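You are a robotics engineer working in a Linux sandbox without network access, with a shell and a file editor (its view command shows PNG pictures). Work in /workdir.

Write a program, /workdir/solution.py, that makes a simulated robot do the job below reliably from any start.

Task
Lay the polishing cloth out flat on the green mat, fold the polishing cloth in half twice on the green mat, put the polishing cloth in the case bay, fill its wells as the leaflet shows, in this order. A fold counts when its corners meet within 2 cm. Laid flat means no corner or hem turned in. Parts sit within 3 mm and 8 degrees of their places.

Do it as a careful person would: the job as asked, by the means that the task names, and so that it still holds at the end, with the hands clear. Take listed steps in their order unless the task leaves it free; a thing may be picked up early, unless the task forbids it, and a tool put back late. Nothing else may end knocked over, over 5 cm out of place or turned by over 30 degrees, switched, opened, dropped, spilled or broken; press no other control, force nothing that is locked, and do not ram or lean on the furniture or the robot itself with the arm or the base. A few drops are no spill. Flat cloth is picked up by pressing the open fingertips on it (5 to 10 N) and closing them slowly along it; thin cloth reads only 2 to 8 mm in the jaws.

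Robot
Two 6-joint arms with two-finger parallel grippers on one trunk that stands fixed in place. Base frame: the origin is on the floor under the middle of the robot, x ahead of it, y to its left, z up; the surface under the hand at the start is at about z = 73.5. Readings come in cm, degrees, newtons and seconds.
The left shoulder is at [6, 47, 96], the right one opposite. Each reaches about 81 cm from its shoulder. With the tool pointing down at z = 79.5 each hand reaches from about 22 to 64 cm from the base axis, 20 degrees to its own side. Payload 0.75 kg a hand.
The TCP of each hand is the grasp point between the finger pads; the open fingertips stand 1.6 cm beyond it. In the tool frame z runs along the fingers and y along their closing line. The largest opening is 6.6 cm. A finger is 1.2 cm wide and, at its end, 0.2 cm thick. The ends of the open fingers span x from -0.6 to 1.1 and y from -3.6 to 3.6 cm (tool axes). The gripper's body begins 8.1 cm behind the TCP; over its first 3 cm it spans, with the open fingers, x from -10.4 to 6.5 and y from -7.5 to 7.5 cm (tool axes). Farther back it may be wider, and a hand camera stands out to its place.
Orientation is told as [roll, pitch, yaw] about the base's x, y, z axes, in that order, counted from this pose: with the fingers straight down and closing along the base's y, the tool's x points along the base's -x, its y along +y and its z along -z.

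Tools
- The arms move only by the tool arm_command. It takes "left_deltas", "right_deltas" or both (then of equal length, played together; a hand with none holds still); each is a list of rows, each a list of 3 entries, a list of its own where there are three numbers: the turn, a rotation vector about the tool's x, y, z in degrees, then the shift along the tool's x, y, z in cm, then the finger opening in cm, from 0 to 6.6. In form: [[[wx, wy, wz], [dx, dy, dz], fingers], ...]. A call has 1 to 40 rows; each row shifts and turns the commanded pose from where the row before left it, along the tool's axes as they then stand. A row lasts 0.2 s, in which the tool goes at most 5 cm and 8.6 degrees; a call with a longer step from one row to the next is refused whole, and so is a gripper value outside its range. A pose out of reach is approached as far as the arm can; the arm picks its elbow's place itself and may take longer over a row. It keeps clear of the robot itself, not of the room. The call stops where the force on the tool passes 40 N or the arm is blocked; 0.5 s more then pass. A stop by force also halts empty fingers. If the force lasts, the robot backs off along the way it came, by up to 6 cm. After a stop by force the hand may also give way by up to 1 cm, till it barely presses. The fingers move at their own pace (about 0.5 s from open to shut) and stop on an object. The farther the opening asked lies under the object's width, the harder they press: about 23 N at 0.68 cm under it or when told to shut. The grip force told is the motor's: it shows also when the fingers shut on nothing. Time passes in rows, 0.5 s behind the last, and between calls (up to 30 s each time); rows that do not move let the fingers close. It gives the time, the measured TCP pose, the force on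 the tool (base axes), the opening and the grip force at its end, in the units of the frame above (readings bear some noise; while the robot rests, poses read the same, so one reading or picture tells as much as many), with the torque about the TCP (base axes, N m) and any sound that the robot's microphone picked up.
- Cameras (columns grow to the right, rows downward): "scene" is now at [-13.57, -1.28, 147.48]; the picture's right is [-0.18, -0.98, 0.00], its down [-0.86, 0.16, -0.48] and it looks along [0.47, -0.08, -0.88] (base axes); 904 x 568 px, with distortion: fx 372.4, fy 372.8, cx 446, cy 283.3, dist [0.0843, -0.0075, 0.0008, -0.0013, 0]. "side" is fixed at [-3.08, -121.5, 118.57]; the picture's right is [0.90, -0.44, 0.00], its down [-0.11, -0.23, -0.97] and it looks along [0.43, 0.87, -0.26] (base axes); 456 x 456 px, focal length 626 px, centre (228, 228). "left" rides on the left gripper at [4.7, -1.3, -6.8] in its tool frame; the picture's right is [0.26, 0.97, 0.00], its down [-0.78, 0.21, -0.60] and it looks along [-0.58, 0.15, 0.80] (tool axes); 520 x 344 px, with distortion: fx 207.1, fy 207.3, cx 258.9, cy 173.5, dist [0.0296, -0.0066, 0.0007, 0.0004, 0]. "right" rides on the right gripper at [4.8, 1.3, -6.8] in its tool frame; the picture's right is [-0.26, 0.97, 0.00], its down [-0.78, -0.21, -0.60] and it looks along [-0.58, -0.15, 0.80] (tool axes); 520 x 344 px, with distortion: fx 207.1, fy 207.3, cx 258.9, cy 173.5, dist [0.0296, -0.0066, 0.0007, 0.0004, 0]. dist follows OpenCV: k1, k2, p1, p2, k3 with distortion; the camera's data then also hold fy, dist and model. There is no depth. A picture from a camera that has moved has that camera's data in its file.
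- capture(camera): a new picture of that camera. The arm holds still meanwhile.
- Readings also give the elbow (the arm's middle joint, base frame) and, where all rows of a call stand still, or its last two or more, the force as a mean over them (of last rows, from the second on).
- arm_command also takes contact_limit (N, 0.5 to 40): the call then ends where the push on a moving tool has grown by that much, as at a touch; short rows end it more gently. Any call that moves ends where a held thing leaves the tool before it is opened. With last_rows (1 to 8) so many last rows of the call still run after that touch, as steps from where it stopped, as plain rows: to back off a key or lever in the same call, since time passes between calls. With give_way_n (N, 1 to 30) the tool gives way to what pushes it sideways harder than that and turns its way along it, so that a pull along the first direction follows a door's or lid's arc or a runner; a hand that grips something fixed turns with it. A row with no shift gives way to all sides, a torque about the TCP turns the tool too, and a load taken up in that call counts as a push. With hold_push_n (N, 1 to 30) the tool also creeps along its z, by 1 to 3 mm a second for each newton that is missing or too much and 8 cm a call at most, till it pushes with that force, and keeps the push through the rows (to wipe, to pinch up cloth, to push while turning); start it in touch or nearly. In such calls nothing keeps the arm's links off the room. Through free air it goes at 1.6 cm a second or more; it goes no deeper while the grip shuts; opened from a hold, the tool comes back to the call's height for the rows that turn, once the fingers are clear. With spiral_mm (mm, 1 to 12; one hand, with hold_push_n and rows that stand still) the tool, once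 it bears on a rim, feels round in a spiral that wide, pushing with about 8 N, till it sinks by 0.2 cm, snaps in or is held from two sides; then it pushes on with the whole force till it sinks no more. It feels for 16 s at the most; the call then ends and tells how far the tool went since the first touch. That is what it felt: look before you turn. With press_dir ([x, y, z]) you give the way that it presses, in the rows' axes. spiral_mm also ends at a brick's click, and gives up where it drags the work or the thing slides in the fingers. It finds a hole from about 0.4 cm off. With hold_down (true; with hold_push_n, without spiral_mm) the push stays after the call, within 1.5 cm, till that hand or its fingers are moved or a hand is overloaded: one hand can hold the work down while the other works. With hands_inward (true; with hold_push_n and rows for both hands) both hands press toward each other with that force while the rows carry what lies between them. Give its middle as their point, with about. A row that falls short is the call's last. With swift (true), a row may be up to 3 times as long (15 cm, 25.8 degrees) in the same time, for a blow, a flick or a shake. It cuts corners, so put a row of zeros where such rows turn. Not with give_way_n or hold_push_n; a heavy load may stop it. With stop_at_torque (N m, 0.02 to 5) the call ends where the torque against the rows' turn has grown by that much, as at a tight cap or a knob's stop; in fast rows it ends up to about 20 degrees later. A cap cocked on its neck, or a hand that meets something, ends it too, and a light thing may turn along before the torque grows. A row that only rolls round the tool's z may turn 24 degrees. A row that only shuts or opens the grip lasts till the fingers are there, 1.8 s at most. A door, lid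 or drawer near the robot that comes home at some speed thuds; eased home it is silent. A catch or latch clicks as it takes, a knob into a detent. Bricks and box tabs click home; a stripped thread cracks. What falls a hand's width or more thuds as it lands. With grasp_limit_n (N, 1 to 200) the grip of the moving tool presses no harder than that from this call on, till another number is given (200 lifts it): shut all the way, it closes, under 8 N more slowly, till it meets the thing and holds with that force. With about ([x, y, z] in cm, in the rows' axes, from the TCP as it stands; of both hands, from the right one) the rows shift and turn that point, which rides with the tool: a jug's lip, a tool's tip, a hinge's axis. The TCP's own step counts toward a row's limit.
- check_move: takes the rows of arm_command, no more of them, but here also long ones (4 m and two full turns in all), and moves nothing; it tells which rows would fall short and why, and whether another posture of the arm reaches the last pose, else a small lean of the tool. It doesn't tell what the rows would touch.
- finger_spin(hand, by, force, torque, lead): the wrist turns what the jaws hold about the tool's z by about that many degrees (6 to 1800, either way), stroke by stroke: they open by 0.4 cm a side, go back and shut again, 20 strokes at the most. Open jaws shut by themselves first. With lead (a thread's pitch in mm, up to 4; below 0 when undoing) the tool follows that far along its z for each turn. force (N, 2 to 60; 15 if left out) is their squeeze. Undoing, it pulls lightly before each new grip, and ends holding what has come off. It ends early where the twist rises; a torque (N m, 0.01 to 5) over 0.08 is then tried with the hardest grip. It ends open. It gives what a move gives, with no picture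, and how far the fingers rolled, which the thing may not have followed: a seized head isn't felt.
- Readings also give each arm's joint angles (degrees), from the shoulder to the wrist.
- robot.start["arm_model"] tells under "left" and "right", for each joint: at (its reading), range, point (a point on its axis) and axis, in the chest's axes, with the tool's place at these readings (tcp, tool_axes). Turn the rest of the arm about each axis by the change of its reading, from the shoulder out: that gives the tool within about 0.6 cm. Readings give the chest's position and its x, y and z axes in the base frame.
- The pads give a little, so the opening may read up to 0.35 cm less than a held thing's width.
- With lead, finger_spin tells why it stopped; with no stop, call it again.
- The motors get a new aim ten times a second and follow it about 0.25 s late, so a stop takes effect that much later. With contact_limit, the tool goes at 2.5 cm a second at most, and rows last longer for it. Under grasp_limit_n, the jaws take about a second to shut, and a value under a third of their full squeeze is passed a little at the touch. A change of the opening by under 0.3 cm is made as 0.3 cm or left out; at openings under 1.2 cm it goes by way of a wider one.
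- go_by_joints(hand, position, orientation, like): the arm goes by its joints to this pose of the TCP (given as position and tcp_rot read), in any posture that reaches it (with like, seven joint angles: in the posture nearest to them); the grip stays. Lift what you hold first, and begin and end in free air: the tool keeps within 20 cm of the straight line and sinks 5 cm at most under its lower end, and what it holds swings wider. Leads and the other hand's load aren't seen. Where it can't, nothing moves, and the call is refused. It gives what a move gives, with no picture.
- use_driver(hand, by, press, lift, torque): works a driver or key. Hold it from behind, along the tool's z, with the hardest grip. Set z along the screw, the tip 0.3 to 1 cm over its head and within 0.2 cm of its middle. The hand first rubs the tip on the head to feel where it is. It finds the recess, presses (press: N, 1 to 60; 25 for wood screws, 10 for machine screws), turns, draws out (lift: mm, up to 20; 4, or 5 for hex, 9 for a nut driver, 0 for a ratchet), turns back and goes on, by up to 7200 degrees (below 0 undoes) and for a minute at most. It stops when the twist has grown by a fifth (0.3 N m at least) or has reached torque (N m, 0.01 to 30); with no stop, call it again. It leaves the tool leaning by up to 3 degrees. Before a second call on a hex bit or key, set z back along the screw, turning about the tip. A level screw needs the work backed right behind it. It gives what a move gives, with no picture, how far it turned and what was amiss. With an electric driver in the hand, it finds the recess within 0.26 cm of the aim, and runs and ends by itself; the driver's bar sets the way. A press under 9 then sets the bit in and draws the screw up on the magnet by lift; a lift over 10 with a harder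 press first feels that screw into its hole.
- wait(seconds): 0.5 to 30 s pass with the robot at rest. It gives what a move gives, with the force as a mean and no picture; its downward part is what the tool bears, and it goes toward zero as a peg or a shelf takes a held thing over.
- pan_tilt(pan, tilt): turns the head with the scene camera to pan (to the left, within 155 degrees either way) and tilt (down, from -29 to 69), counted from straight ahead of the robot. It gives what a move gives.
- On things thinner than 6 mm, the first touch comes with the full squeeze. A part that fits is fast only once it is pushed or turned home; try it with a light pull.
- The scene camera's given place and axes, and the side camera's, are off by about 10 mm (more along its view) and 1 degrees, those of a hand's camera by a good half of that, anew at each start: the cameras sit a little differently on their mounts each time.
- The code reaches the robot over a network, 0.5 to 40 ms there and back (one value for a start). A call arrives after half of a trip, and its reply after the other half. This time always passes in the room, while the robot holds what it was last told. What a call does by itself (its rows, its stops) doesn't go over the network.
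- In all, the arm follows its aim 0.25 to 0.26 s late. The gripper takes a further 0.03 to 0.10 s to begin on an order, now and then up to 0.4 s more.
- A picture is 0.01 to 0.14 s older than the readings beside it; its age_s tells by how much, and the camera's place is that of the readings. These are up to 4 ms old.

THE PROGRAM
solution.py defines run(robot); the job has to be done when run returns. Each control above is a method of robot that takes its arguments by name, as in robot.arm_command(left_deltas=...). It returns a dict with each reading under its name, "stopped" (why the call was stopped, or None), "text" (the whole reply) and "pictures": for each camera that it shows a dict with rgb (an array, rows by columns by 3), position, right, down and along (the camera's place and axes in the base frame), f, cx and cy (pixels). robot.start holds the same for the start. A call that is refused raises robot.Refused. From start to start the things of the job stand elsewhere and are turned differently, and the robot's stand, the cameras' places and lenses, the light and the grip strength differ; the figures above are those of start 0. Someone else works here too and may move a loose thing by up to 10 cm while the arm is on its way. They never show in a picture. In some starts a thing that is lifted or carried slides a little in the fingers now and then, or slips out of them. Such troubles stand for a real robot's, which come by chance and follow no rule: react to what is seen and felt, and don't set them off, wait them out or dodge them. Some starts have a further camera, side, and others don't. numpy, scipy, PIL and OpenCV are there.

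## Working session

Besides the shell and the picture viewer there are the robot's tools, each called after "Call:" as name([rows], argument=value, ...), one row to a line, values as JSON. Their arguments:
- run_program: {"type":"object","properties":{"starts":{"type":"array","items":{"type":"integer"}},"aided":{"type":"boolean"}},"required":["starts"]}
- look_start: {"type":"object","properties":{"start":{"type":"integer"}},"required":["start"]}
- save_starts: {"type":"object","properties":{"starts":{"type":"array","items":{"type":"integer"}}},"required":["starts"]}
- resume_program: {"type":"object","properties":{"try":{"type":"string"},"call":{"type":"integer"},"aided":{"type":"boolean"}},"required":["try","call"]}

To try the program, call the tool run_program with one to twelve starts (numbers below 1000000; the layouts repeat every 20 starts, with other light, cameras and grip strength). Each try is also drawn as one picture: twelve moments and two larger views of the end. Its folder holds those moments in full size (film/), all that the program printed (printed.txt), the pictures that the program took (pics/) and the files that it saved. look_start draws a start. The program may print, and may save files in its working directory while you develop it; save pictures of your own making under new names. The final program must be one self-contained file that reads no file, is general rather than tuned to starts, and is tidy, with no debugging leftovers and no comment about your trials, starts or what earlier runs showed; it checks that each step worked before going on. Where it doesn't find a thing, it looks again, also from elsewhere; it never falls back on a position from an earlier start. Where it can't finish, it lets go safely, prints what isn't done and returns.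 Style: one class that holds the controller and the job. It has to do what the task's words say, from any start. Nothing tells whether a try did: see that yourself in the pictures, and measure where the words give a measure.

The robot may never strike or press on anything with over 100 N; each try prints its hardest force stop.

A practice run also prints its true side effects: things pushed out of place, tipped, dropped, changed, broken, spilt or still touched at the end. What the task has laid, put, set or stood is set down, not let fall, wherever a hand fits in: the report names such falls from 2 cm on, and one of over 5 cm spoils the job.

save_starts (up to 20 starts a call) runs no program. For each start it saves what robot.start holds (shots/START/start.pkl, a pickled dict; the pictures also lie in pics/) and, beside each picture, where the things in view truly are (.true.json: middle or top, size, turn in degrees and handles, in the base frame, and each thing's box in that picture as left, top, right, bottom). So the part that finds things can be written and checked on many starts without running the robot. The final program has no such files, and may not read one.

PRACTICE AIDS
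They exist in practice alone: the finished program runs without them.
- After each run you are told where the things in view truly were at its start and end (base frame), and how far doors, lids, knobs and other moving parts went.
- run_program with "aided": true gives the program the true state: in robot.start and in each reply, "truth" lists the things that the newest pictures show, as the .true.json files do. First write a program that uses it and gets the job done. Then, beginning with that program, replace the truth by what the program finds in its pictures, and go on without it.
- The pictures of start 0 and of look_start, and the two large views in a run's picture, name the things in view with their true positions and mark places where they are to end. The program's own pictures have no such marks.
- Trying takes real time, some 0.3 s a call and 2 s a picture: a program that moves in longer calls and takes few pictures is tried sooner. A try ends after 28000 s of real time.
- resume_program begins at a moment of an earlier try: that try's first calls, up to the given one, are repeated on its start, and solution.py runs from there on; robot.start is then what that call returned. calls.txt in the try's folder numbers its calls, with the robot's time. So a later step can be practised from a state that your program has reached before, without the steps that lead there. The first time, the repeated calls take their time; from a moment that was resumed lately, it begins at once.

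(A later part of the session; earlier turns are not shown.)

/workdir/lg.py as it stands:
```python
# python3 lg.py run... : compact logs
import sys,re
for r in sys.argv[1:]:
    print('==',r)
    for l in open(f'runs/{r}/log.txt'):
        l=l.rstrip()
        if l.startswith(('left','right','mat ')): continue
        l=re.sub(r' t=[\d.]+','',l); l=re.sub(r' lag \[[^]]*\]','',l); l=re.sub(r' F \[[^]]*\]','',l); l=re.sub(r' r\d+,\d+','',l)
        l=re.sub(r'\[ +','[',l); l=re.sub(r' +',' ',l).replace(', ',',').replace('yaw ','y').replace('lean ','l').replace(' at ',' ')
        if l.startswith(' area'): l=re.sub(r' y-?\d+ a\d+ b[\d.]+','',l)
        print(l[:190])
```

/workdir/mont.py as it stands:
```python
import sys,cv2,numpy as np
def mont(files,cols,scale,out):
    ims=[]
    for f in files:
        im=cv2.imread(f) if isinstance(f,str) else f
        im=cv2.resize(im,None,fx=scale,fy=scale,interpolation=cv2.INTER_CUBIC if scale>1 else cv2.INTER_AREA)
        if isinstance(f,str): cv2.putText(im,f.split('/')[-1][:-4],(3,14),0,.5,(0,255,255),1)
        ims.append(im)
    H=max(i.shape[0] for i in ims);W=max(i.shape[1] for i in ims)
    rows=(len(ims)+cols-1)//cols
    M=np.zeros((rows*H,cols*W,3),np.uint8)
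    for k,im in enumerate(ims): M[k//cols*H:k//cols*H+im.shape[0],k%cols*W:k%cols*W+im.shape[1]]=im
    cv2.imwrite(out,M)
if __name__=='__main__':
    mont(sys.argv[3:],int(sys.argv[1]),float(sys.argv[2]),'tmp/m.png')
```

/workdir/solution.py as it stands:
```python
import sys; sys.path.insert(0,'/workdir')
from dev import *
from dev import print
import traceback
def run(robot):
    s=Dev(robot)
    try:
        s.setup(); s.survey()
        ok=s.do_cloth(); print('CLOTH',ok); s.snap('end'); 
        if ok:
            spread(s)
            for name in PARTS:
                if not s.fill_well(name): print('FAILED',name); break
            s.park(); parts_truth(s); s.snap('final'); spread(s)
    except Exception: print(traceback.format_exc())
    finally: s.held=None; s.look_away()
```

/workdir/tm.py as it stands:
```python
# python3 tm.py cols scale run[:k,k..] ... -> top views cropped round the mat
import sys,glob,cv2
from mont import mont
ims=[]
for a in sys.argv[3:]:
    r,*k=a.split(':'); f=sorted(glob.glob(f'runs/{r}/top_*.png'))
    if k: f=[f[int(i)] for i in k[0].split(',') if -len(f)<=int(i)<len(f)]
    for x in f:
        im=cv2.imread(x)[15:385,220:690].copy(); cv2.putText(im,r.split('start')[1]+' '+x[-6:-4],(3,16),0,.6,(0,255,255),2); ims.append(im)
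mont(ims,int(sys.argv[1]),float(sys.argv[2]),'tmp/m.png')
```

Call:
run_program(starts=[101,102,103,104,105,108], aided=true)

```text
start 101: the program ran to its end; ended at 795 s after 548 calls; force stops 0; side effects: none; picture: runs/077_start101/film.png
truly, at the start (base frame, cm): polishing cloth middle [57.3, 41.9, 75.0], its own corners [[62.3, 47.9, 74.1], [54.1, 44.9, 73.6], [45.7, 33.3, 74.2], [68.7, 41.2, 73.6]], 32% lying open; green mat top [51.0, 16.0, 73.7], turned -90.0 degrees; case bay top [56.5, -15.0, 73.9], turned -90.0 degrees; lens spray middle [42.1, -30.5, 77.9], turned -99.0 degrees; dust blower middle [40.8, -15.4, 77.9], turned -153.0 degrees; swab tube middle [33.8, -9.8, 77.3], turned 54.0 degrees; dusting brush middle [32.0, -18.3, 77.1], turned -76.0 degrees; grease pot middle [38.0, -21.5, 75.3], turned -94.0 degrees; colour filter middle [40.7, -8.1, 75.1], turned 174.0 degrees; colour filter middle [35.4, -27.6, 75.1], turned -119.0 degrees; narrow copper plate middle [37.0, -39.5, 74.9], turned -90.0 degrees; optics care case middle [56.5, -20.0, 74.7], turned -90.0 degrees; wide copper plate middle [37.0, -44.5, 74.9], turned -90.0 degrees
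truly, at the end (base frame, cm): polishing cloth middle [43.9, 22.8, 74.9], its own corners [[50.2, 40.7, 74.1], [51.7, 23.1, 74.5], [37.6, 3.3, 74.0], [48.1, 20.5, 74.9]], 35% lying open; green mat top [51.0, 16.0, 73.7], turned -90.0 degrees; case bay top [56.4, -15.1, 73.9], turned -90.0 degrees; lens spray middle [42.1, -30.5, 77.9], turned -99.0 degrees; dust blower middle [40.8, -15.4, 77.9], turned -153.0 degrees; swab tube middle [33.8, -9.8, 77.3], turned 54.0 degrees; dusting brush middle [32.0, -18.3, 77.1], turned -76.0 degrees; grease pot middle [38.0, -21.5, 75.3], turned -94.0 degrees; colour filter middle [40.7, -8.1, 75.1], turned 174.0 degrees; colour filter middle [35.4, -27.6, 75.1], turned -119.0 degrees; wide copper plate middle [37.0, -44.5, 74.9], turned -90.0 degrees; wide copper plate middle [37.0, -51.3, 74.9], turned -90.0 degrees; narrow copper plate middle [37.0, -39.5, 74.9], turned -90.0 degrees; plate rest middle [37.0, -48.5, 74.1], turned 0.0 degrees; narrow copper plate middle [37.0, -56.7, 74.9], turned -90.0 degrees; lower cell frame middle [47.0, -50.0, 74.1], turned -90.0 degrees

start 102: the program ran to its end; ended at 1102 s after 751 calls; force stops 0; side effects: none; picture: runs/077_start102/film.png
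truly, at the start (base frame, cm): polishing cloth middle [46.0, 44.3, 74.4], its own corners [[39.6, 51.6, 64.7], [42.0, 45.5, 73.6], [42.3, 31.7, 73.6], [53.0, 46.0, 73.8]], 24% lying open; green mat top [46.0, 11.0, 73.7], turned -90.0 degrees; case bay top [51.5, -20.0, 73.9], turned -90.0 degrees; lens spray middle [27.3, -31.9, 77.9], turned 96.0 degrees; dust blower middle [34.7, -25.3, 77.9], turned -6.0 degrees; swab tube middle [39.6, -44.9, 77.3], turned 174.0 degrees; dusting brush middle [33.4, -31.0, 77.1], turned 92.0 degrees; grease pot middle [27.3, -12.3, 75.3], turned -8.0 degrees; colour filter middle [34.8, -18.8, 75.1], turned -117.0 degrees; colour filter middle [34.9, -37.1, 75.1], turned 33.0 degrees; optics care case middle [51.5, -25.0, 74.7], turned -90.0 degrees; narrow copper plate middle [32.0, -44.5, 74.9], turned -90.0 degrees; wide copper plate middle [32.0, -49.5, 74.9], turned -90.0 degrees; leaflet middle [77.0, -18.2, 86.8], turned -90.0 degrees; plate rest middle [32.0, -53.5, 74.1], turned 0.0 degrees
truly, at the end (base frame, cm): polishing cloth middle [42.7, 15.4, 75.2], its own corners [[38.2, -0.1, 75.1], [45.6, 13.3, 73.8], [50.0, 29.8, 75.0], [43.7, 23.7, 75.9]], 28% lying open; green mat top [46.0, 11.0, 73.7], turned -90.0 degrees; case bay top [51.5, -20.0, 73.9], turned -90.0 degrees; lens spray middle [27.3, -31.9, 77.9], turned 96.0 degrees; dust blower middle [34.7, -25.3, 77.9], turned -6.0 degrees; swab tube middle [39.6, -44.9, 77.3], turned 174.0 degrees; dusting brush middle [33.4, -31.0, 77.1], turned 92.0 degrees; grease pot middle [27.3, -12.3, 75.3], turned -8.0 degrees; colour filter middle [34.8, -18.8, 75.1], turned -117.0 degrees; colour filter middle [34.9, -37.1, 75.1], turned 33.0 degrees; wide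 copper plate middle [32.0, -49.5, 74.9], turned -90.0 degrees; narrow copper plate middle [32.0, -44.5, 74.9], turned -90.0 degrees; wide copper plate middle [32.0, -56.3, 74.9], turned -90.0 degrees; plate rest middle [32.0, -53.5, 74.1], turned 0.0 degrees; narrow copper plate middle [32.0, -61.7, 74.9], turned -90.0 degrees; lower cell frame middle [42.0, -55.0, 74.1], turned -90.0 degrees

start 103: the program ran to its end; ended at 530 s after 355 calls; force stops 2, the hardest at 40 N; side effects: none; picture: runs/077_start103/film.png
truly, at the start (base frame, cm): polishing cloth middle [47.6, 26.2, 75.3], its own corners [[50.8, 33.6, 75.0], [44.9, 27.6, 73.6], [42.4, 13.7, 74.6], [55.5, 28.4, 73.6]], 23% lying open; green mat top [46.0, 6.0, 73.7], turned -90.0 degrees; case bay top [51.5, -25.0, 73.9], turned -90.0 degrees; lens spray middle [34.1, -27.6, 77.9], turned -39.0 degrees; dust blower middle [36.2, -18.2, 77.9], turned -57.0 degrees; swab tube middle [36.8, -34.3, 77.3], turned -85.0 degrees; dusting brush middle [32.0, -42.7, 77.1], turned -41.0 degrees; grease pot middle [41.4, -48.8, 75.3], turned -94.0 degrees; colour filter middle [26.9, -31.6, 75.1], turned -22.0 degrees; colour filter middle [27.8, -20.5, 75.1], turned -107.0 degrees; optics care case middle [51.5, -30.0, 74.7], turned -90.0 degrees; narrow copper plate middle [32.0, -49.5, 74.9], turned -90.0 degrees; wide copper plate middle [32.0, -54.5, 74.9], turned -90.0 degrees
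truly, at the end (base frame, cm): polishing cloth middle [41.0, 10.2, 74.9], its own corners [[49.4, 19.8, 74.8], [43.9, 22.1, 74.7], [43.2, 4.5, 73.8], [38.6, 1.4, 73.8]], 39% lying open; green mat top [46.0, 6.0, 73.7], turned -90.0 degrees; case bay top [51.5, -25.0, 73.9], turned -90.0 degrees; lens spray middle [34.1, -27.6, 77.9], turned -39.0 degrees; dust blower middle [36.2, -18.2, 77.9], turned -57.0 degrees; swab tube middle [36.8, -34.3, 77.3], turned -85.0 degrees; dusting brush middle [32.0, -42.7, 77.1], turned -41.0 degrees; grease pot middle [41.4, -48.8, 75.3], turned -94.0 degrees; colour filter middle [26.9, -31.6, 75.1], turned -22.0 degrees; colour filter middle [27.8, -20.5, 75.1], turned -107.0 degrees; narrow copper plate middle [32.0, -49.5, 74.9], turned -90.0 degrees; wide copper plate middle [32.0, -54.5, 74.9], turned -90.0 degrees; wide copper plate middle [32.0, -61.3, 74.9], turned -90.0 degrees; plate rest middle [32.0, -58.5, 74.1], turned 0.0 degrees; narrow copper plate middle [32.0, -66.7, 74.9], turned -90.0 degrees; lower cell frame middle [42.0, -60.0, 74.1], turned -90.0 degrees

start 104: the program ran to its end; ended at 782 s after 520 calls; force stops 1, the hardest at 40 N; side effects: none; picture: runs/077_start104/film.png
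truly, at the start (base frame, cm): polishing cloth middle [50.1, 27.2, 75.3], its own corners [[50.8, 34.2, 73.6], [46.3, 26.8, 73.6], [49.2, 13.9, 73.8], [59.5, 32.4, 73.6]], 26% lying open; green mat top [51.0, 1.0, 73.7], turned -90.0 degrees; case bay top [56.5, -30.0, 73.9], turned -90.0 degrees; lens spray middle [31.9, -44.8, 77.9], turned -91.0 degrees; dust blower middle [39.4, -31.6, 77.9], turned 161.0 degrees; swab tube middle [41.1, -40.1, 77.3], turned 78.0 degrees; dusting brush middle [38.8, -25.9, 77.1], turned -176.0 degrees; grease pot middle [33.8, -20.1, 75.3], turned -129.0 degrees; colour filter middle [33.2, -39.1, 75.1], turned -27.0 degrees; colour filter middle [32.5, -31.4, 75.1], turned -113.0 degrees; optics care case middle [56.5, -35.0, 74.7], turned -90.0 degrees; narrow copper plate middle [37.0, -54.5, 74.9], turned -90.0 degrees; wide copper plate middle [37.0, -59.5, 74.9], turned -90.0 degrees; plate rest middle [37.0, -63.5, 74.1], turned 0.0 degrees
truly, at the end (base frame, cm): polishing cloth middle [47.5, 7.9, 75.2], its own corners [[41.8, 0.1, 73.8], [47.4, 9.6, 73.8], [53.7, 19.1, 73.8], [50.0, 9.5, 74.6]], 27% lying open; green mat top [51.0, 1.0, 73.7], turned -90.0 degrees; case bay top [56.5, -30.0, 73.9], turned -90.0 degrees; lens spray middle [31.9, -44.8, 77.9], turned -91.0 degrees; dust blower middle [39.4, -31.6, 77.9], turned 161.0 degrees; swab tube middle [41.1, -40.1, 77.3], turned 78.0 degrees; dusting brush middle [38.8, -25.9, 77.1], turned -176.0 degrees; grease pot middle [33.8, -20.1, 75.3], turned -129.0 degrees; colour filter middle [33.2, -39.1, 75.1], turned -27.0 degrees; colour filter middle [32.5, -31.4, 75.1], turned -113.0 degrees; narrow copper plate middle [37.0, -54.5, 74.9], turned -90.0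 degrees; wide copper plate middle [37.0, -59.5, 74.9], turned -90.0 degrees; plate rest middle [37.0, -63.5, 74.1], turned 0.0 degrees; wide copper plate middle [37.0, -66.3, 74.9], turned -90.0 degrees; narrow copper plate middle [37.0, -71.7, 74.9], turned -90.0 degrees; lower cell frame middle [47.0, -65.0, 74.1], turned -90.0 degrees

start 105: the program ran to its end; ended at 579 s after 374 calls; force stops 1, the hardest at 40 N; side effects: none; picture: runs/077_start105/film.png
truly, at the start (base frame, cm): polishing cloth middle [56.5, 47.8, 74.9], its own corners [[56.3, 56.7, 71.7], [51.7, 49.4, 73.6], [50.8, 36.8, 73.6], [62.8, 47.9, 73.6]], 28% lying open; green mat top [56.0, 16.0, 73.7], turned -90.0 degrees; case bay top [61.5, -15.0, 73.9], turned -90.0 degrees; lens spray middle [44.5, -11.1, 77.9], turned 142.0 degrees; dust blower middle [38.8, -13.1, 77.9], turned -10.0 degrees; swab tube middle [43.3, -22.1, 77.3], turned 38.0 degrees; dusting brush middle [48.4, -39.2, 77.1], turned 141.0 degrees; grease pot middle [37.8, -19.6, 75.3], turned -93.0 degrees; colour filter middle [46.4, -27.6, 75.1], turned 33.0 degrees; colour filter middle [37.2, -29.1, 75.1], turned -14.0 degrees; narrow copper plate middle [42.0, -39.5, 74.9], turned -90.0 degrees; optics care case middle [61.5, -20.0, 74.7], turned -90.0 degrees; wide copper plate middle [42.0, -44.5, 74.9], turned -90.0 degrees; plate rest middle [42.0, -48.5, 74.1], turned 0.0 degrees
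truly, at the end (base frame, cm): polishing cloth middle [49.4, 21.2, 74.8], its own corners [[58.6, 36.5, 74.0], [54.0, 20.1, 75.5], [39.6, 3.7, 74.3], [47.5, 28.5, 75.5]], 35% lying open; green mat top [56.0, 16.0, 73.7], turned -90.0 degrees; case bay top [61.4, -15.1, 73.9], turned -90.0 degrees; lens spray middle [44.5, -11.1, 77.9], turned 142.0 degrees; dust blower middle [38.8, -13.1, 77.9], turned -10.0 degrees; swab tube middle [43.3, -22.1, 77.3], turned 38.0 degrees; dusting brush middle [48.4, -39.2, 77.1], turned 141.0 degrees; grease pot middle [37.8, -19.6, 75.3], turned -93.0 degrees; colour filter middle [46.4, -27.6, 75.1], turned 33.0 degrees; colour filter middle [37.2, -29.1, 75.1], turned -14.0 degrees; wide copper plate middle [42.0, -44.5, 74.9], turned -90.0 degrees; wide copper plate middle [42.0, -51.3, 74.9], turned -90.0 degrees; narrow copper plate middle [42.0, -39.5, 74.9], turned -90.0 degrees; plate rest middle [42.0, -48.5, 74.1], turned 0.0 degrees; narrow copper plate middle [42.0, -56.7, 74.9], turned -90.0 degrees; lower cell frame middle [52.0, -50.0, 74.1], turned -90.0 degrees

start 108: the program ran to its end; ended at 933 s after 684 calls; force stops 2, the hardest at 40 N; side effects: none; picture: runs/077_start108/film.png
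truly, at the start (base frame, cm): polishing cloth middle [43.5, 29.1, 75.1], its own corners [[48.3, 34.5, 74.0], [40.3, 31.5, 73.6], [32.0, 20.9, 73.6], [55.7, 27.6, 73.6]], 31% lying open; green mat top [46.0, 1.0, 73.7], turned -90.0 degrees; case bay top [51.5, -30.0, 73.9], turned -90.0 degrees; lens spray middle [36.2, -36.2, 77.9], turned -44.0 degrees; dust blower middle [35.5, -45.2, 77.9], turned -137.0 degrees; swab tube middle [37.6, -53.6, 77.3], turned 157.0 degrees; dusting brush middle [30.1, -23.6, 77.1], turned -164.0 degrees; grease pot middle [35.0, -22.9, 75.3], turned 93.0 degrees; colour filter middle [29.3, -41.5, 75.1], turned 104.0 degrees; colour filter middle [33.7, -29.1, 75.1], turned -3.0 degrees; optics care case middle [51.5, -35.0, 74.7], turned -90.0 degrees; narrow copper plate middle [32.0, -54.5, 74.9], turned -90.0 degrees; wide copper plate middle [32.0, -59.5, 74.9], turned -90.0 degrees
truly, at the end (base frame, cm): polishing cloth middle [39.5, 14.0, 75.0], its own corners [[39.8, 21.9, 73.6], [43.8, 14.6, 74.1], [33.5, -6.3, 75.1], [46.8, 14.6, 74.2]], 33% lying open; green mat top [46.0, 1.0, 73.7], turned -90.0 degrees; case bay top [51.5, -30.0, 73.9], turned -90.0 degrees; lens spray middle [36.2, -36.2, 77.9], turned -44.0 degrees; dust blower middle [35.5, -45.2, 77.9], turned -137.0 degrees; swab tube middle [37.6, -53.6, 77.3], turned 157.0 degrees; dusting brush middle [30.1, -23.6, 77.1], turned -164.0 degrees; grease pot middle [35.0, -22.9, 75.3], turned 93.0 degrees; colour filter middle [29.3, -41.5, 75.1], turned 104.0 degrees; colour filter middle [33.7, -29.1, 75.1], turned -3.0 degrees; narrow copper plate middle [32.0, -54.5, 74.9], turned -90.0 degrees; wide copper plate middle [32.0, -59.5, 74.9],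 turned -90.0 degrees; plate rest middle [32.0, -63.5, 74.1], turned 0.0 degrees; wide copper plate middle [32.0, -66.3, 74.9], turned -90.0 degrees; narrow copper plate middle [32.0, -71.7, 74.9], turned -90.0 degrees; lower cell frame middle [42.0, -65.0, 74.1], turned -90.0 degrees
```

```bash
cd /workdir; rm -f tmp/m.png; python3 tm.py 8 0.42 077_start101:0,1,2,3,4,5,6,7 077_start102:0,1,2,3,4,5,6,7 077_start103:0,1,2,3,4,5,6,7 077_start104:0,1,2,3,4,5,6,7 077_start105:0,1,2,3,4,5,6,7 077_start108:0,1,2,3,4,5,6,7; for r in 101 102 103 104 105 108; do echo == $r; grep -E "area|hang|STOP|Trace|Error|CLOTH|draw out|strip at|square at" runs/077_start$r/log.txt | sed -E 's/ t=[0-9.]+//; s/\|.*//; s/sides.*//; s/STOP.{20}(.{50}).*/STOP \1/; s/draw out.*/draw/; s/\[[0-9]+\] //; s/ +/ /g' | tr '\n' ';' | cut -c1-700; echo; done
```

```text
== 101
 area 276 ;draw; area 360 ;hang 27.9 ; area 806 ;hang 28.2 ; area 834 ; area 834 ; area 834 ; area 834 ; area 834 ; area 834 ; area 834 ; area 834 ; area 834 ; area 834 ; area 834 ; area 834 ; area 834 ; area 834 ; area 834 ;strip at [-16.8 -2. 0. ] cost 62; area 434 ;square at [-1.98 -7. 0. ] 30 cost 14; area 271 ; area 271 ;draw; area 175 ;draw; area 323 ;hang 26.5 ; area 801 ;draw; area 256 ;hang 25.6 ; area 771 ;hang 25.0 ; area 749 ;hang 25.0 ; area 707 ;hang 25.2 ; area 736 ;draw; area 317 ;draw; area 301 ; area 301 ;draw; area 276 ;draw; area 244 ;draw;CLOTH False;

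== 102
 area 204 ;draw; area 431 ;hang 28.4 ; area 828 ;hang 28.4 ; area 849 ;strip at [-13.77 -3. 0. ] cost 25; area 441 ;square at [-0.46 -5. 0. ] 30 cost 8; area 251 ; area 251 ;draw; area 207 ;draw; area 346 ; STOP eft hand): the held thing left the tool; the comma;hang 27.4 ; area 819 ;hang 24.8 ; area 692 ;hang 29.8 ; area 872 ;strip at [-13.77 -3. 0. ] cost 25; area 463 ; area 165 ; area 215 ;hang 33.1 ; area 234 ;draw; area 220 ;draw;draw; area 201 ;draw; area 288 ;hang 32.9 ; area 276 ;draw; area 230 ;hang 30.3 ; area 335 ;draw; area 275 ;draw; area 259 ; area 259 ;draw;draw; area 293 ;draw; area 324 ;hang 27.1 ; area 549 ;draw;CLOTH False;

== 103
 area 215 ;draw; area 314 ;draw; area 249 ; STOP eft hand): the force on the tool passed its limit ;hang 25.3 ; area 510 ;draw; area 352 ; area 352 ;draw; area 312 ;draw; area 245 ; STOP eft hand): the force on the tool passed its limit ;hang 32.9 ; area 292 ;draw; area 267 ;draw;draw; area 276 ; STOP eft hand): the held thing left the tool; the comma;hang 32.8 ; area 341 ;draw; area 343 ;hang 28.9 ; area 383 ;draw;CLOTH False;

== 104
 area 215 ;draw; area 284 ;draw; area 216 ;draw; area 395 ;hang 28.5 ; area 830 ;strip at [-16.8 3. 0. ] cost 25; area 478 ;square at [-0.48 2.01 0. ] 45 cost 13; area 293 ; area 293 ;draw; area 265 ;hang 33.4 ; area 299 ;draw; area 277 ;hang 28.3 ; area 614 ;draw; area 316 ;hang 25.8 ; area 686 ;hang 25.8 ; area 602 ;draw; area 335 ;hang 26.3 ; area 790 ;hang 25.4 ; area 601 ;draw; area 304 ;draw; STOP eft hand): the force on the tool passed its limit ; area 254 ;draw; area 271 ;draw;CLOTH False;

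== 105
 area 251 ;draw; area 449 ; STOP eft hand): the held thing left the tool; the comma;hang 26.9 ; area 594 ;draw; area 475 ;draw; area 348 ;hang 30.7 ; area 510 ;draw; area 373 ;hang 28.5 ; area 490 ;draw; area 319 ;draw; area 344 ;hang 28.2 ; area 407 ;draw; area 300 ;draw;draw; area 260 ;draw; area 292 ;draw; STOP eft hand): the force on the tool passed its limit ;CLOTH False;

== 108
 area 267 ;draw; area 351 ;hang 28.3 ; area 815 ;hang 29.3 ; area 805 ;hang 28.0 ; area 823 ;hang 27.2 ; area 828 ;hang 26.1 ; area 799 ;hang 25.1 ; area 799 ;hang 27.9 ; area 827 ;strip at [-16.24 0. 0. ] cost 22; area 473 ;square at [-0.52 1.99 0. ] 45 cost 8; area 270 ; area 270 ;draw; area 175 ;draw; area 283 ;hang 27.6 ; area 478 ;draw; STOP eft hand): the force on the tool passed its limit ;draw; area 355 ;draw; area 282 ;hang 26.2 ; area 810 ;hang 25.7 ; area 797 ;hang 25.2 ; area 780 ;hang 24.9 ; area 728 ;draw; area 336 ;hang 29.8 ; area 527 ;draw; STOP eft hand): the force on the tool passed its limit ; area 265 ;draw; area 304 ;draw;CLOTH False;
```

View /workdir/tmp/m.png

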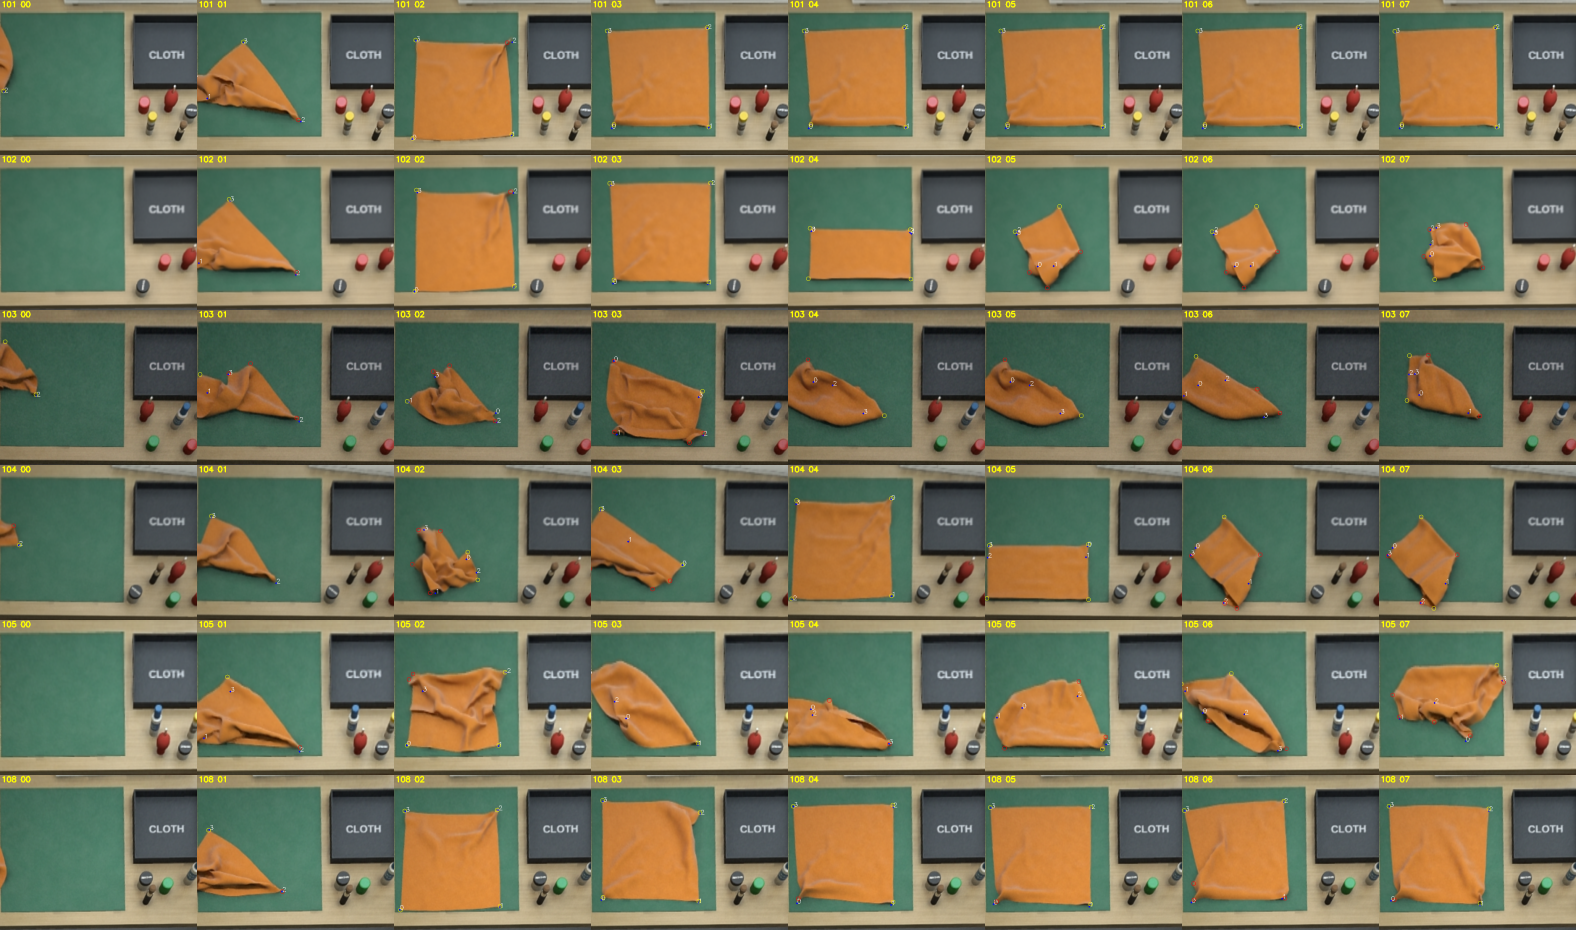

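```bash
cd /workdir; for r in 101 102 104 108; do python3 lg.py 077_start$r | awk '/strip at/{f=1} f{print; n++} n>=11{exit}' | cut -c1-175; echo; done
```

```text
(no output)
```

```bash
cd /workdir; for r in 101 102 104 108; do python3 lg.py 077_start$r > tmp/l.txt; n=$(grep -n "strip \[" tmp/l.txt | head -1 | cut -d: -f1); sed -n "$((n-1)),$((n+9))p" tmp/l.txt | cut -c1-175; echo; done
```

```text
[187] pinch | l [-2.4 11.4 1.6] y-90 l1 op 0.25 gf 14.2 | r [-1.6 -15.4 1.7] y90 l26 op 0.26 gf 4.5
[187] strip [-16.8 -2. 0. ] cost 62
[194] laid | l [-16.5 11.5 1.1] y-90 l1 op 0.24 gf 13.9 | r [-16.4 -15.8 1.5] y90 l1 op 0.27 gf 5.2
[198] SNAP 18 see [[-3.4,12.6,0.1],[-4.3,-17.2,0.1],[-2.3,-16.6,0.7],[-3.6,12.9,0.4]] top 75.6 open 0.51
 area 434 sides 15.2 30.1 over -0.6 | [-17.9 12.3] d0.2 | [-3. 13.1] d0.3 | [-2.1 -16.7] d0.3 | [-16.7 -16.9] d1.1
[214] slid [-1.27 0.1 0.07]
[228] pinch | l [-3.4 -1.7 1.6] y2 l9 op 0.2 gf 24.5 | r [-15.3 -2.6 1.6] y32 l35 op 0.23 gf 6.3
[228] square [-1.98 -7. 0. ] 30 cost 14
[231] laid | l [3.2 -4.1 1.2] y30 l3 op 0.2 gf 24.4 | r [-7.1 -9.6 0.6] y30 l25 op 0.24 gf 6.2
[235] SNAP 19 see [[-12.0,6.4,3.8],[-16.2,-4.1,0.1],[-1.2,6.6,0.1],[-3.1,7.5,0.1]] top 78.2 open 0.32
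 area 271 sides 18.3 21.8 over 1.8 | [5.2 -5.4] d0.6 | [-20.7 -3.2] d1.3 | [-8.6 -11.2] d1.3 | [-2.6 7.6] d1.8

[117] pinch | l [-1.9 11. 2.1] y-91 l1 op 0.29 gf 4.1 | r [-1.7 -16. 1.6] y89 l1 op 0.24 gf 23.3
[117] strip [-13.77 -3. 0. ] cost 25
[125] laid | l [-13.7 10.9 1.5] y-90 l1 op 0.28 gf 4.3 | r [-13.7 -17.2 1.3] y90 l0 op 0.23 gf 22.6
[129] SNAP 4 see [[-0.5,11.6,0.5],[-1.3,-18.2,0.1],[-0.9,-17.8,1.0],[-0.5,11.6,1.1]] top 75.0 open 0.51
 area 441 sides 15.2 30.3 over -0.5 | [0.3 11.9] d0.0 | [-0. -18.] d0.2 | [-14.8 -18. ] d0.2 | [-14.7 12.4] d0.6
 [144] TEXT left hand out of reach,approached as far as the arm can: row 1 (row 1: the arm would meet the other arm; short by 0.4 cm and 0.0 degrees)
 [145] TEXT left hand out of reach,approached as far as the arm can: row 1 (row 1: the arm would meet the other arm; short by 0.4 cm and 0.0 degrees)
 [146] TEXT left hand out of reach,approached as far as the arm can: row 1 (row 1: the arm would meet the other arm; short by 0.4 cm and 0.0 degrees)
 [147] TEXT left hand out of reach,approached as far as the arm can: row 1 (row 1: the arm would meet the other arm; short by 0.4 cm and 0.0 degrees)
 [148] TEXT left hand out of reach,approached as far as the arm can: row 1 (row 1: the arm would meet the other arm; short by 0.4 cm and 0.0 degrees)
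 [149] TEXT left hand out of reach,approached as far as the arm can: row 1 (row 1: the arm would meet the other arm; short by 0.4 cm and 0.0 degrees)

[120] pinch | l [-4.3 15.5 1.8] y-89 l1 op 0.26 gf 9.6 | r [-4.5 -11.1 1.1] y92 l2 op 0.26 gf 8.0
[120] strip [-16.8 3. 0. ] cost 25
[128] laid | l [-16.8 16.7 1.3] y-90 l1 op 0.26 gf 9.2 | r [-16.7 -10.8 1.2] y90 l0 op 0.26 gf 7.5
[132] SNAP 5 see [[-2.1,-12.1,0.6],[-5.3,-11.5,0.1],[-5.4,17.7,0.1],[-2.2,17.4,0.1]] top 74.9 open 0.56
 area 478 sides 16.4 30.3 over -0.6 | [-1.8 17.2] d0.3 | [-17.6 18. ] d0.4 | [-18. -12.3] d0.5 | [-1.4 -12.3] d0.8
[150] slid [-1.42 0.14 0.04]
[165] pinch | l [-2.8 2.7 1.3] y-1 l11 op 0.18 gf 29.8 | r [-15.5 2. 1.2] y-1 l26 op 0.2 gf 21.3
[165] square [-0.48 2.01 0. ] 45 cost 13
[168] laid | l [3.8 6.7 1.4] y45 l13 op 0.18 gf 29.7 | r [-4.6 -2.3 1.6] y45 l25 op 0.2 gf 21.1
[172] SNAP 6 see [[-2.5,14.5,0.8],[-13.2,-1.3,0.1],[-18.9,6.1,0.1],[-4.7,16.0,0.1]] top 77.2 open 0.34
 area 293 sides 17.4 22.7 over 1.9 | [6.7 5.9] d0.8 | [-20.6 2.2] d1.2 | [-4.5 -4.8] d1.3 | [-4.9 15.6] d1.5

[279] pinch | l [-4.6 13.2 1.8] y-89 l1 op 0.29 gf 3.4 | r [-4.7 -13.9 1.5] y92 l1 op 0.24 gf 23.8
[279] strip [-16.24 0. 0. ] cost 22
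[286] laid | l [-15.9 13.8 1.2] y-91 l1 op 0.29 gf 3.2 | r [-16.1 -13.9 1.2] y90 l1 op 0.24 gf 24.1
[290] SNAP 9 see [[-4.1,14.6,0.1],[-5.0,-14.9,0.2],[-1.7,-14.5,0.7],[-0.9,14.9,0.1]] top 75.0 open 0.55
 area 473 sides 16.1 30.2 over -1.4 | [-1. 14.9] d0.0 | [-16.7 15.1] d0.0 | [-17. -15.1] d0.2 | [-1.3 -14.4] d0.3
[308] slid [-1.34 0.14 -0.03]
[323] pinch | l [-1.8 0.3 1.3] y0 l9 op 0.25 gf 6.6 | r [-15.4 -0.5 1.3] y1 l24 op 0.23 gf 4.3
[323] square [-0.52 1.99 0. ] 45 cost 8
[326] laid | l [4.5 7. 1.2] y45 l4 op 0.27 gf 6.8 | r [-5.1 -2.5 1.5] y45 l25 op 0.25 gf 4.2
[330] SNAP 10 see [[-15.4,6.6,0.1],[-15.2,2.6,0.1],[-4.1,16.1,0.1],[-4.7,16.4,0.4]] top 78.4 open 0.32
 area 270 sides 16.4 20.4 over -0.6 | [-4.3 16.5] d0.3 | [6.6 5.9] d0.5 | [-5.1 -5. ] d1.2 | [-18.3 2.4] d1.5
```

```bash
cd /workdir; ls runs | tr '\n' ' ' | sed 's/_start/:/g' | cut -c1-1500; echo; ls runs/066* | head -30 | tr '\n' ' '; ls -la --time-style=+%H:%M:%S runs/077_start10*/printed.txt runs/077_start10*/top_00.png; for r in 101 108; do python3 lg.py 077_start$r | grep -E "SNAP [1-4] |laid|edge|middle" | head -12 | cut -c1-150; done
```

```text
002:0 003:0 004:0 005:1 005:16 005:19 005:2 005:5 005:7 006:16 006:29 007:0 007:1 007:2 007:7 008:0 008:1 008:7 009:0 010:0 011:0 011:6 011:8 012:0 013:0 013:2 013:7 014:0 015:0 016:0 017:0 018:0 019:0 020:0 021:0 022:0 023:0 024:0 025:0 026:0 027:0 028:0 029:0 030:0 031:0 032:0 033:0 034:0 035:0 036:0 037:0 038:0 039:0 040:0 041:0 042:0 043:0 044:0 045:0 046:0 047:0 048:0 049:0 050:0 051:0 052:0 053:0 054:0 055:0 056:0 057:0 058:0 059:0 060:0 061:0 062:0 063:0 064:0 065:0 066:0 067:0 067:14 067:7 068:0 069:23 069:24 069:25 069:30 069:32 069:35 069:37 070:0 071:0 072:0 073:0 074:0 075:0 076:0 077:101 077:102 077:103 077:104 077:105 077:108 

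calls.txt cu_00.png cu_01.png cu_02.png cu_03.png cu_04.png cu_05.png cu_06.png film film.png log.txt pic_left0.pkl pic_right0.pkl pic_slid.pkl pics printed.txt snap_09.pkl snap_10.pkl snap_11.pkl snap_12.pkl snap_13.pkl solution.py state_09.pkl state_10.pkl state_11.pkl state_12.pkl state_13.pkl top_09.png top_10.png top_11.png -rw-r--r-- 1 agent agent      0 23:42:24 runs/077_start101/printed.txt
-rw-r--r-- 1 agent agent 267343 23:42:46 runs/077_start101/top_00.png
-rw-r--r-- 1 agent agent      0 23:42:24 runs/077_start102/printed.txt
-rw-r--r-- 1 agent agent 238647 23:42:44 runs/077_start102/top_00.png
-rw-r--r-- 1 agent agent      0 23:42:24 runs/077_start103/printed.txt
-rw-r--r-- 1 agent agent 311262 23:42:44 runs/077_start103/top_00.png
-rw-r--r-- 1 agent agent      0 23:42:17 runs/077_start104/printed.txt
-rw-r--r-- 1 agent agent 274063 23:42:37 runs/077_start104/top_00.png
-rw-r--r-- 1 agent agent      0 23:42:24 runs/077_start105/printed.txt
-rw-r--r-- 1 agent agent 273686 23:42:47 runs/077_start105/top_00.png
-rw-r--r-- 1 agent agent      0 23:42:20 runs/077_start108/printed.txt
-rw-r--r-- 1 agent agent 300491 23:42:40 runs/077_start108/top_00.png
[38] SNAP 1 see [[-1.2,19.6,-0.1],[-7.2,15.4,0.1],[-14.1,-12.4,0.7],[9.3,4.7,0.1]] top 78.1 open 0.43
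[65] laid | l [9.6 11.5 0.3] y45 l1 op 0.09 gf 32.7 | r [9.1 -15.6 0.5] y136 l41 op 0.19 gf 32.9
[69] SNAP 2 see [[-19.3,13.1,0.1],[-18.3,-16.4,0.2],[9.6,-16.7,1.4],[9.9,11.9,0.1]] top 75.9 open 0.93
[101] laid | l [-15. 11.9 0.6] y-45 l1 op 0.16 gf 33.1 | r [-15.3 -16.3 0.7] y45 l0 op 0.11 gf 33.1
[105] SNAP 3 see [[-16.0,12.3,0.7],[-15.9,-16.5,0.1],[13.6,-16.2,0.5],[12.4,13.6,0.1]] top 75.2 open 0.96
[107] edge 28.13
[107] middle [-1.04 12.74 0.1 ] [-2.18 12.49 0.1 ]
[108] middle [-0.86 -16.38 0.1 ] False
[110] SNAP 4 see [[-16.0,12.3,0.7],[-15.9,-16.5,0.1],[13.6,-16.2,0.5],[12.4,13.6,0.1]] top 75.2 open 0.96
[112] edge 28.15
[112] middle [-1.03 12.72 0.1 ] [-2.18 12.49 0.1 ]
[113] middle [-0.85 -16.37 0.1 ] False
[36] SNAP 1 see [[-4.7,24.9,-0.1],[-11.1,21.5,-0.1],[-12.6,-6.8,0.8],[5.8,14.8,0.1]] top 78.9 open 0.42
[63] laid | l [10.4 14.7 0.4] y45 l6 op 0.12 gf 23.8 | r [10.6 -13.1 0.4] y136 l10 op 0.21 gf 24.3
[67] SNAP 2 see [[-17.9,16.8,0.1],[-17.3,-12.9,0.3],[11.7,-12.5,0.7],[11.2,15.1,0.1]] top 75.4 open 0.94
[97] laid | l [-14.9 15.1 0.9] y-45 l1 op 0.15 gf 24.0 | r [-14.9 -13.4 0.8] y45 l1 op 0.17 gf 23.5
[101] SNAP 3 see [[-15.1,15.5,0.6],[-15.9,-13.4,0.5],[10.4,-14.0,0.6],[14.2,15.0,0.3]] top 76.7 open 0.92
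[128] laid | l [-15. 14.8 0.9] y-45 l2 op 0.21 gf 23.8 | r [-15. -13.1 0.9] y46 l1 op 0.17 gf 24.2
[132] SNAP 4 see [[-16.1,15.8,1.3],[-16.5,-12.2,0.9],[12.6,-12.8,0.7],[12.7,16.8,0.1]] top 76.5 open 0.94
[158] laid | l [-15.1 14.7 0.8] y-45 l2 op 0.21 gf 23.4 | r [-15.2 -12.9 0.8] y46 l1 op 0.17 gf 24.0
[202] laid | l [-14.8 13.7 0.8] y-45 l1 op 0.21 gf 24.3 | r [-14.9 -11.8 0.8] y45 l1 op 0.17 gf 7.1
[229] laid | l [-14.9 13.1 0.8] y-45 l1 op 0.22 gf 23.9 | r [-14.9 -11.2 0.6] y45 l1 op 0.27 gf 5.6
[261] laid | l [10.7 14.6 0.3] y35 l6 op 0.09 gf 23.6 | r [10.5 -12.8 0.5] y-25 l10 op 0.22 gf 23.8
[267] edge 28.51
```

```bash
cd /workdir; for i in $(seq 40 66); do f=runs/0${i}_start0; echo "$i: $(wc -l < $f/solution.py) $(md5sum < $f/solution.py | cut -c1-4) $(grep -o 'SPREAD.*' $f/log.txt 2>/dev/null | tr '\n' ' ' | cut -c1-60)"; done | paste - - -; cat runs/060_start0/solution.py
```

```text
40: 29 1ec7 SPREAD 3d 6.44 2d 6.44 	41: 29 1ec7 SPREAD 3d 7.08 2d 7.00 	42: 39 78c2 
43: 39 78c2 SPREAD 3d 7.81 2d 7.80 	44: 39 78c2 SPREAD 3d 5.71 2d 5.71 	45: 26 c09f SPREAD 3d 29.11 2d 29.11 
46: 26 c09f SPREAD 3d 4.43 2d 4.31 	47: 24 3383 	48: 29 ff2a 
49: 29 ff2a 	50: 6 e08b 	51: 8 1cb9 
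52: 8 1cb9 SPREAD 3d 6.62 2d 6.60 	53: 8 6dc0 SPREAD 3d 3.06 2d 3.04 	54: 8 6dc0 SPREAD 3d 1.44 2d 1.30 
55: 27 7639 SPREAD 3d 2.99 2d 2.82 SPREAD 3d 6.18 2d 4.95 SPREAD 3d 3.77	56: 27 7639 SPREAD 3d 3.20 2d 3.01 SPREAD 3d 4.23 2d 4.19 SPREAD 3d 3.13	57: 28 a36f SPREAD 3d 2.08 2d 2.04 SPREAD 3d 2.16 2d 2.12 
58: 28 a36f SPREAD 3d 1.72 2d 1.53 SPREAD 3d 1.68 2d 1.48 	59: 28 a36f SPREAD 3d 1.56 2d 1.39 SPREAD 3d 1.56 2d 1.39 	60: 28 a36f SPREAD 3d 1.76 2d 1.61 SPREAD 3d 2.34 2d 2.26 
61: 9 2ab5 SPREAD 3d 11.11 2d 11.11 	62: 9 2ab5 SPREAD 3d 8.42 2d 8.42 	63: 9 2ab5 SPREAD 3d 2.53 2d 2.53 
64: 8 832c SPREAD 3d 14.04 2d 13.62 	65: 8 832c SPREAD 3d 2.56 2d 2.20 	66: 8 832c SPREAD 3d 1.42 2d 1.08 
import sys; sys.path.insert(0,'/workdir')
from dev import *
from dev import print
def run(robot):
    s=Dev.restore(robot,'054_start0',13); v=variant(); h='right'
    o,cs,A=s.see_cloth(); ctr=at_height(o.mean(0),MAT_Z); T=lambda x,y:near(cs,ctr+vec(x,y,0))['tip']
    a,b=T(-7,7),T(-7,-7); along=unit(a-b); inw=np.cross(along,UP); m=(a+b)/2; yaw=heading(along)
    s.approach({h:(m+UP*7,tool_axes(yaw))},5.6)
    m=edge_at(s,s.look_placed(h),m,along,inw)
    op,tilt,push,gap={0:(3.2,0,1.6,0.7),1:(2.6,0,0,0.6),2:(3.6,None,0,0),3:(4.0,33,2.2,0.7)}[v]
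    if tilt is None: p,R=s.level_spot(h,m+inw*0.8,heading(inw))
    else:
        R=turn(np.cross(inw,UP)*tilt)@tool_axes(yaw); t=np.radians(tilt)
        p=at_height(m+inw*(op/2*np.cos(t)-gap),MAT_Z+0.15+op/2*np.sin(t))
    print(v,R[:,2],inw)
    s.approach({h:(p+UP*4.5,R)},op); td(s,{h:(p,R)},False); s.trace('pressed',[h]); s.shot(h,'pressed',half=110); view(s,'side','pressed',m,6)
    if push:
        p0=s.pose(h)[0]
        for i in range(8):
            left=push-(s.pose(h)[0]-p0)@inw
            if left<0.2: break
            s.move(h,s.aim(h)[0]+inw*min(1,max(left,0.4)),step=0.5)
        s.trace('pushed',[h]); s.shot(h,'pushed',half=110)
        p=s.pose(h)[0]; s.move(h,at_height(p,s.aim(h)[0][2]))
    s.grip({h:[0,0]}); s.move(h,at_height(p,MAT_Z+3),R,0,step=0.8,rest=1); s.trace('up',[h]); s.shot(h,'up',half=110); view(s,'side','up',m,6); s.snap('up'); spread(s)
    s.move(h,at_height(p-inw*7,MAT_Z+4.5),tool_axes(yaw_of(R)),step=1); s.move(h,at_height(p-inw*9,MAT_Z+1.5),step=1)
    s.grip({h:[1.5,3,3]}); s.move(h,s.aim(h)[0]+UP*7,step=1.5)
    s.park(); s.snap('end'); spread(s); view(s,'side','end',m-inw*3,12)
```

```bash
cd /workdir; for i in $(seq 14 49); do f=runs/0${i}_start0; m=$(md5sum < $f/solution.py | cut -c1-4); if [ "$m" != "$p" ]; then echo "$i: $(grep -oE "def \w+|snap\('[^']*'|restore\(robot,'[^)]*" $f/solution.py | sed "s/def //; s/snap('//; s/restore(robot,'/R/; s/_start0//; s/'//g" | tr '\n' ' ' | cut -c1-110) => $(grep SNAP $f/log.txt 2>/dev/null | tail -1 | grep -oE '\[\[.*\]\]' | tr -d ' ')"; fi; p=$m; done
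```

```text
14: near run R013,3  => [[-15.7,11.4,0.1],[-15.3,-16.2,0.7],[11.3,-16.3,0.4],[10.7,12.4,0.1]]
15: near gap taut run R013,3 dragged mid  => [[0.7,15.8,1.4],[2.1,-11.7,2.4],[1.6,-14.2,0.5],[-0.9,15.4,0.3]]
16: run R015,5  => [[-16.9,13.1,1.1],[-16.0,-15.3,0.3],[13.7,-15.1,0.5],[11.4,14.6,0.5]]
17: run R015,7  => [[-1.3,16.6,1.5],[0.4,-12.4,0.9],[2.4,-13.9,0.5],[-1.1,15.6,0.2]]
20: run R015,5 hung half down  => [[-11.5,14.6,0.2],[-15.0,-13.2,0.3],[-16.0,-14.2,0.2],[-10.6,14.6,0.1]]
21: fmt run R015,7 back down  => [[8.2,15.5,1.1],[8.7,-12.1,2.2],[2.4,-13.9,0.5],[-1.1,15.6,0.3]]
22: run R020,7 half  => [[16.9,12.1,1.1],[12.5,-15.3,2.0],[-7.8,-14.1,0.4],[-3.6,14.9,0.1]]
23: run R015,5 pinched hung laid  => [[3.1,13.8,0.4],[4.1,-15.4,0.1],[4.2,-15.9,0.8],[2.8,13.3,1.1]]
24: run R023,10 pinched hung laid  => [[-0.4,9.6,0.7],[-9.8,-3.3,0.1],[-2.2,-2.3,0.1],[-0.5,4.8,0.6]]
25: run R023,10  => 
26: run R023,10 pinched hung laid  => [[-8.6,6.3,0.3],[-8.5,-4.0,0.1],[2.1,1.5,0.2],[0.9,1.6,0.9]]
27: run R023,10 up  => [[3.1,13.9,0.1],[4.2,-15.4,0.1],[6.8,-14.8,0.5],[5.3,13.7,0.4]]
28: run R023,10 up up  => [[2.3,14.8,0.9],[4.6,-14.3,0.2],[5.7,-13.6,0.6],[2.6,14.8,1.7]]
30: run R023,10 hung laid  => [[-1.3,11.6,1.0],[1.0,-14.6,0.1],[0.4,-15.4,0.7],[-1.2,10.8,1.2]]
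31: run R023,10 hung laid  => [[-4.4,1.9,0.8],[-12.5,-3.1,0.1],[-2.0,-9.5,0.1],[0.4,-2.1,0.4]]
32: run R015,5 hung laid  => [[9.2,9.8,0.2],[-4.5,-16.4,0.2],[-5.7,-16.1,0.7],[8.9,9.6,1.0]]
33: run R015,5 hung laid  => [[9.7,10.3,0.2],[-4.8,-15.4,0.2],[-5.0,-15.9,0.9],[9.3,10.0,1.0]]
34: run R033,9 taken hung half placed  => [[-15.8,-7.1,0.5],[-14.8,-4.3,0.7],[-11.1,-1.9,1.4],[-14.9,5.2,0.1]]
35: run R033,9 up  => [[9.7,10.2,0.3],[-4.8,-15.4,0.3],[0.7,-13.5,0.6],[8.8,4.6,0.5]]
37: run R023,10 d  => [[-2.5,9.6,0.6],[1.4,-12.0,0.3],[1.1,-12.1,0.7],[-3.6,8.8,1.0]]
38: run R023,10 dragged both hung  => [[3.8,10.6,1.4],[-3.6,-12.8,0.3],[4.6,1.4,0.1],[6.2,-0.3,0.7]]
40: run R023,10 dragged both hung  => [[-15.4,2.4,0.1],[-11.6,0.4,0.1],[-14.8,-1.1,0.1],[-10.3,3.5,0.1]]
42: run R023,10 up slid L both hung  => [[5.7,22.9,0.2],[-2.6,-5.4,0.3],[2.8,-2.4,0.6],[4.9,21.4,3.5]]
45: run R023,10 both hung  => [[3.0,13.8,0.6],[3.9,-15.3,0.5],[10.7,1.5,0.1],[10.0,3.9,0.1]]
47: run R015,5 hung laid  => [[11.9,-8.2,0.1],[-17.1,-5.8,0.1],[-18.8,-8.0,0.1],[10.0,-9.0,0.1]]
48: run R015,5 rep hung  => [[-1.6,13.2,0.7],[-1.7,-16.0,2.6],[-0.2,-15.2,2.4],[-1.4,14.2,4.0]]
```

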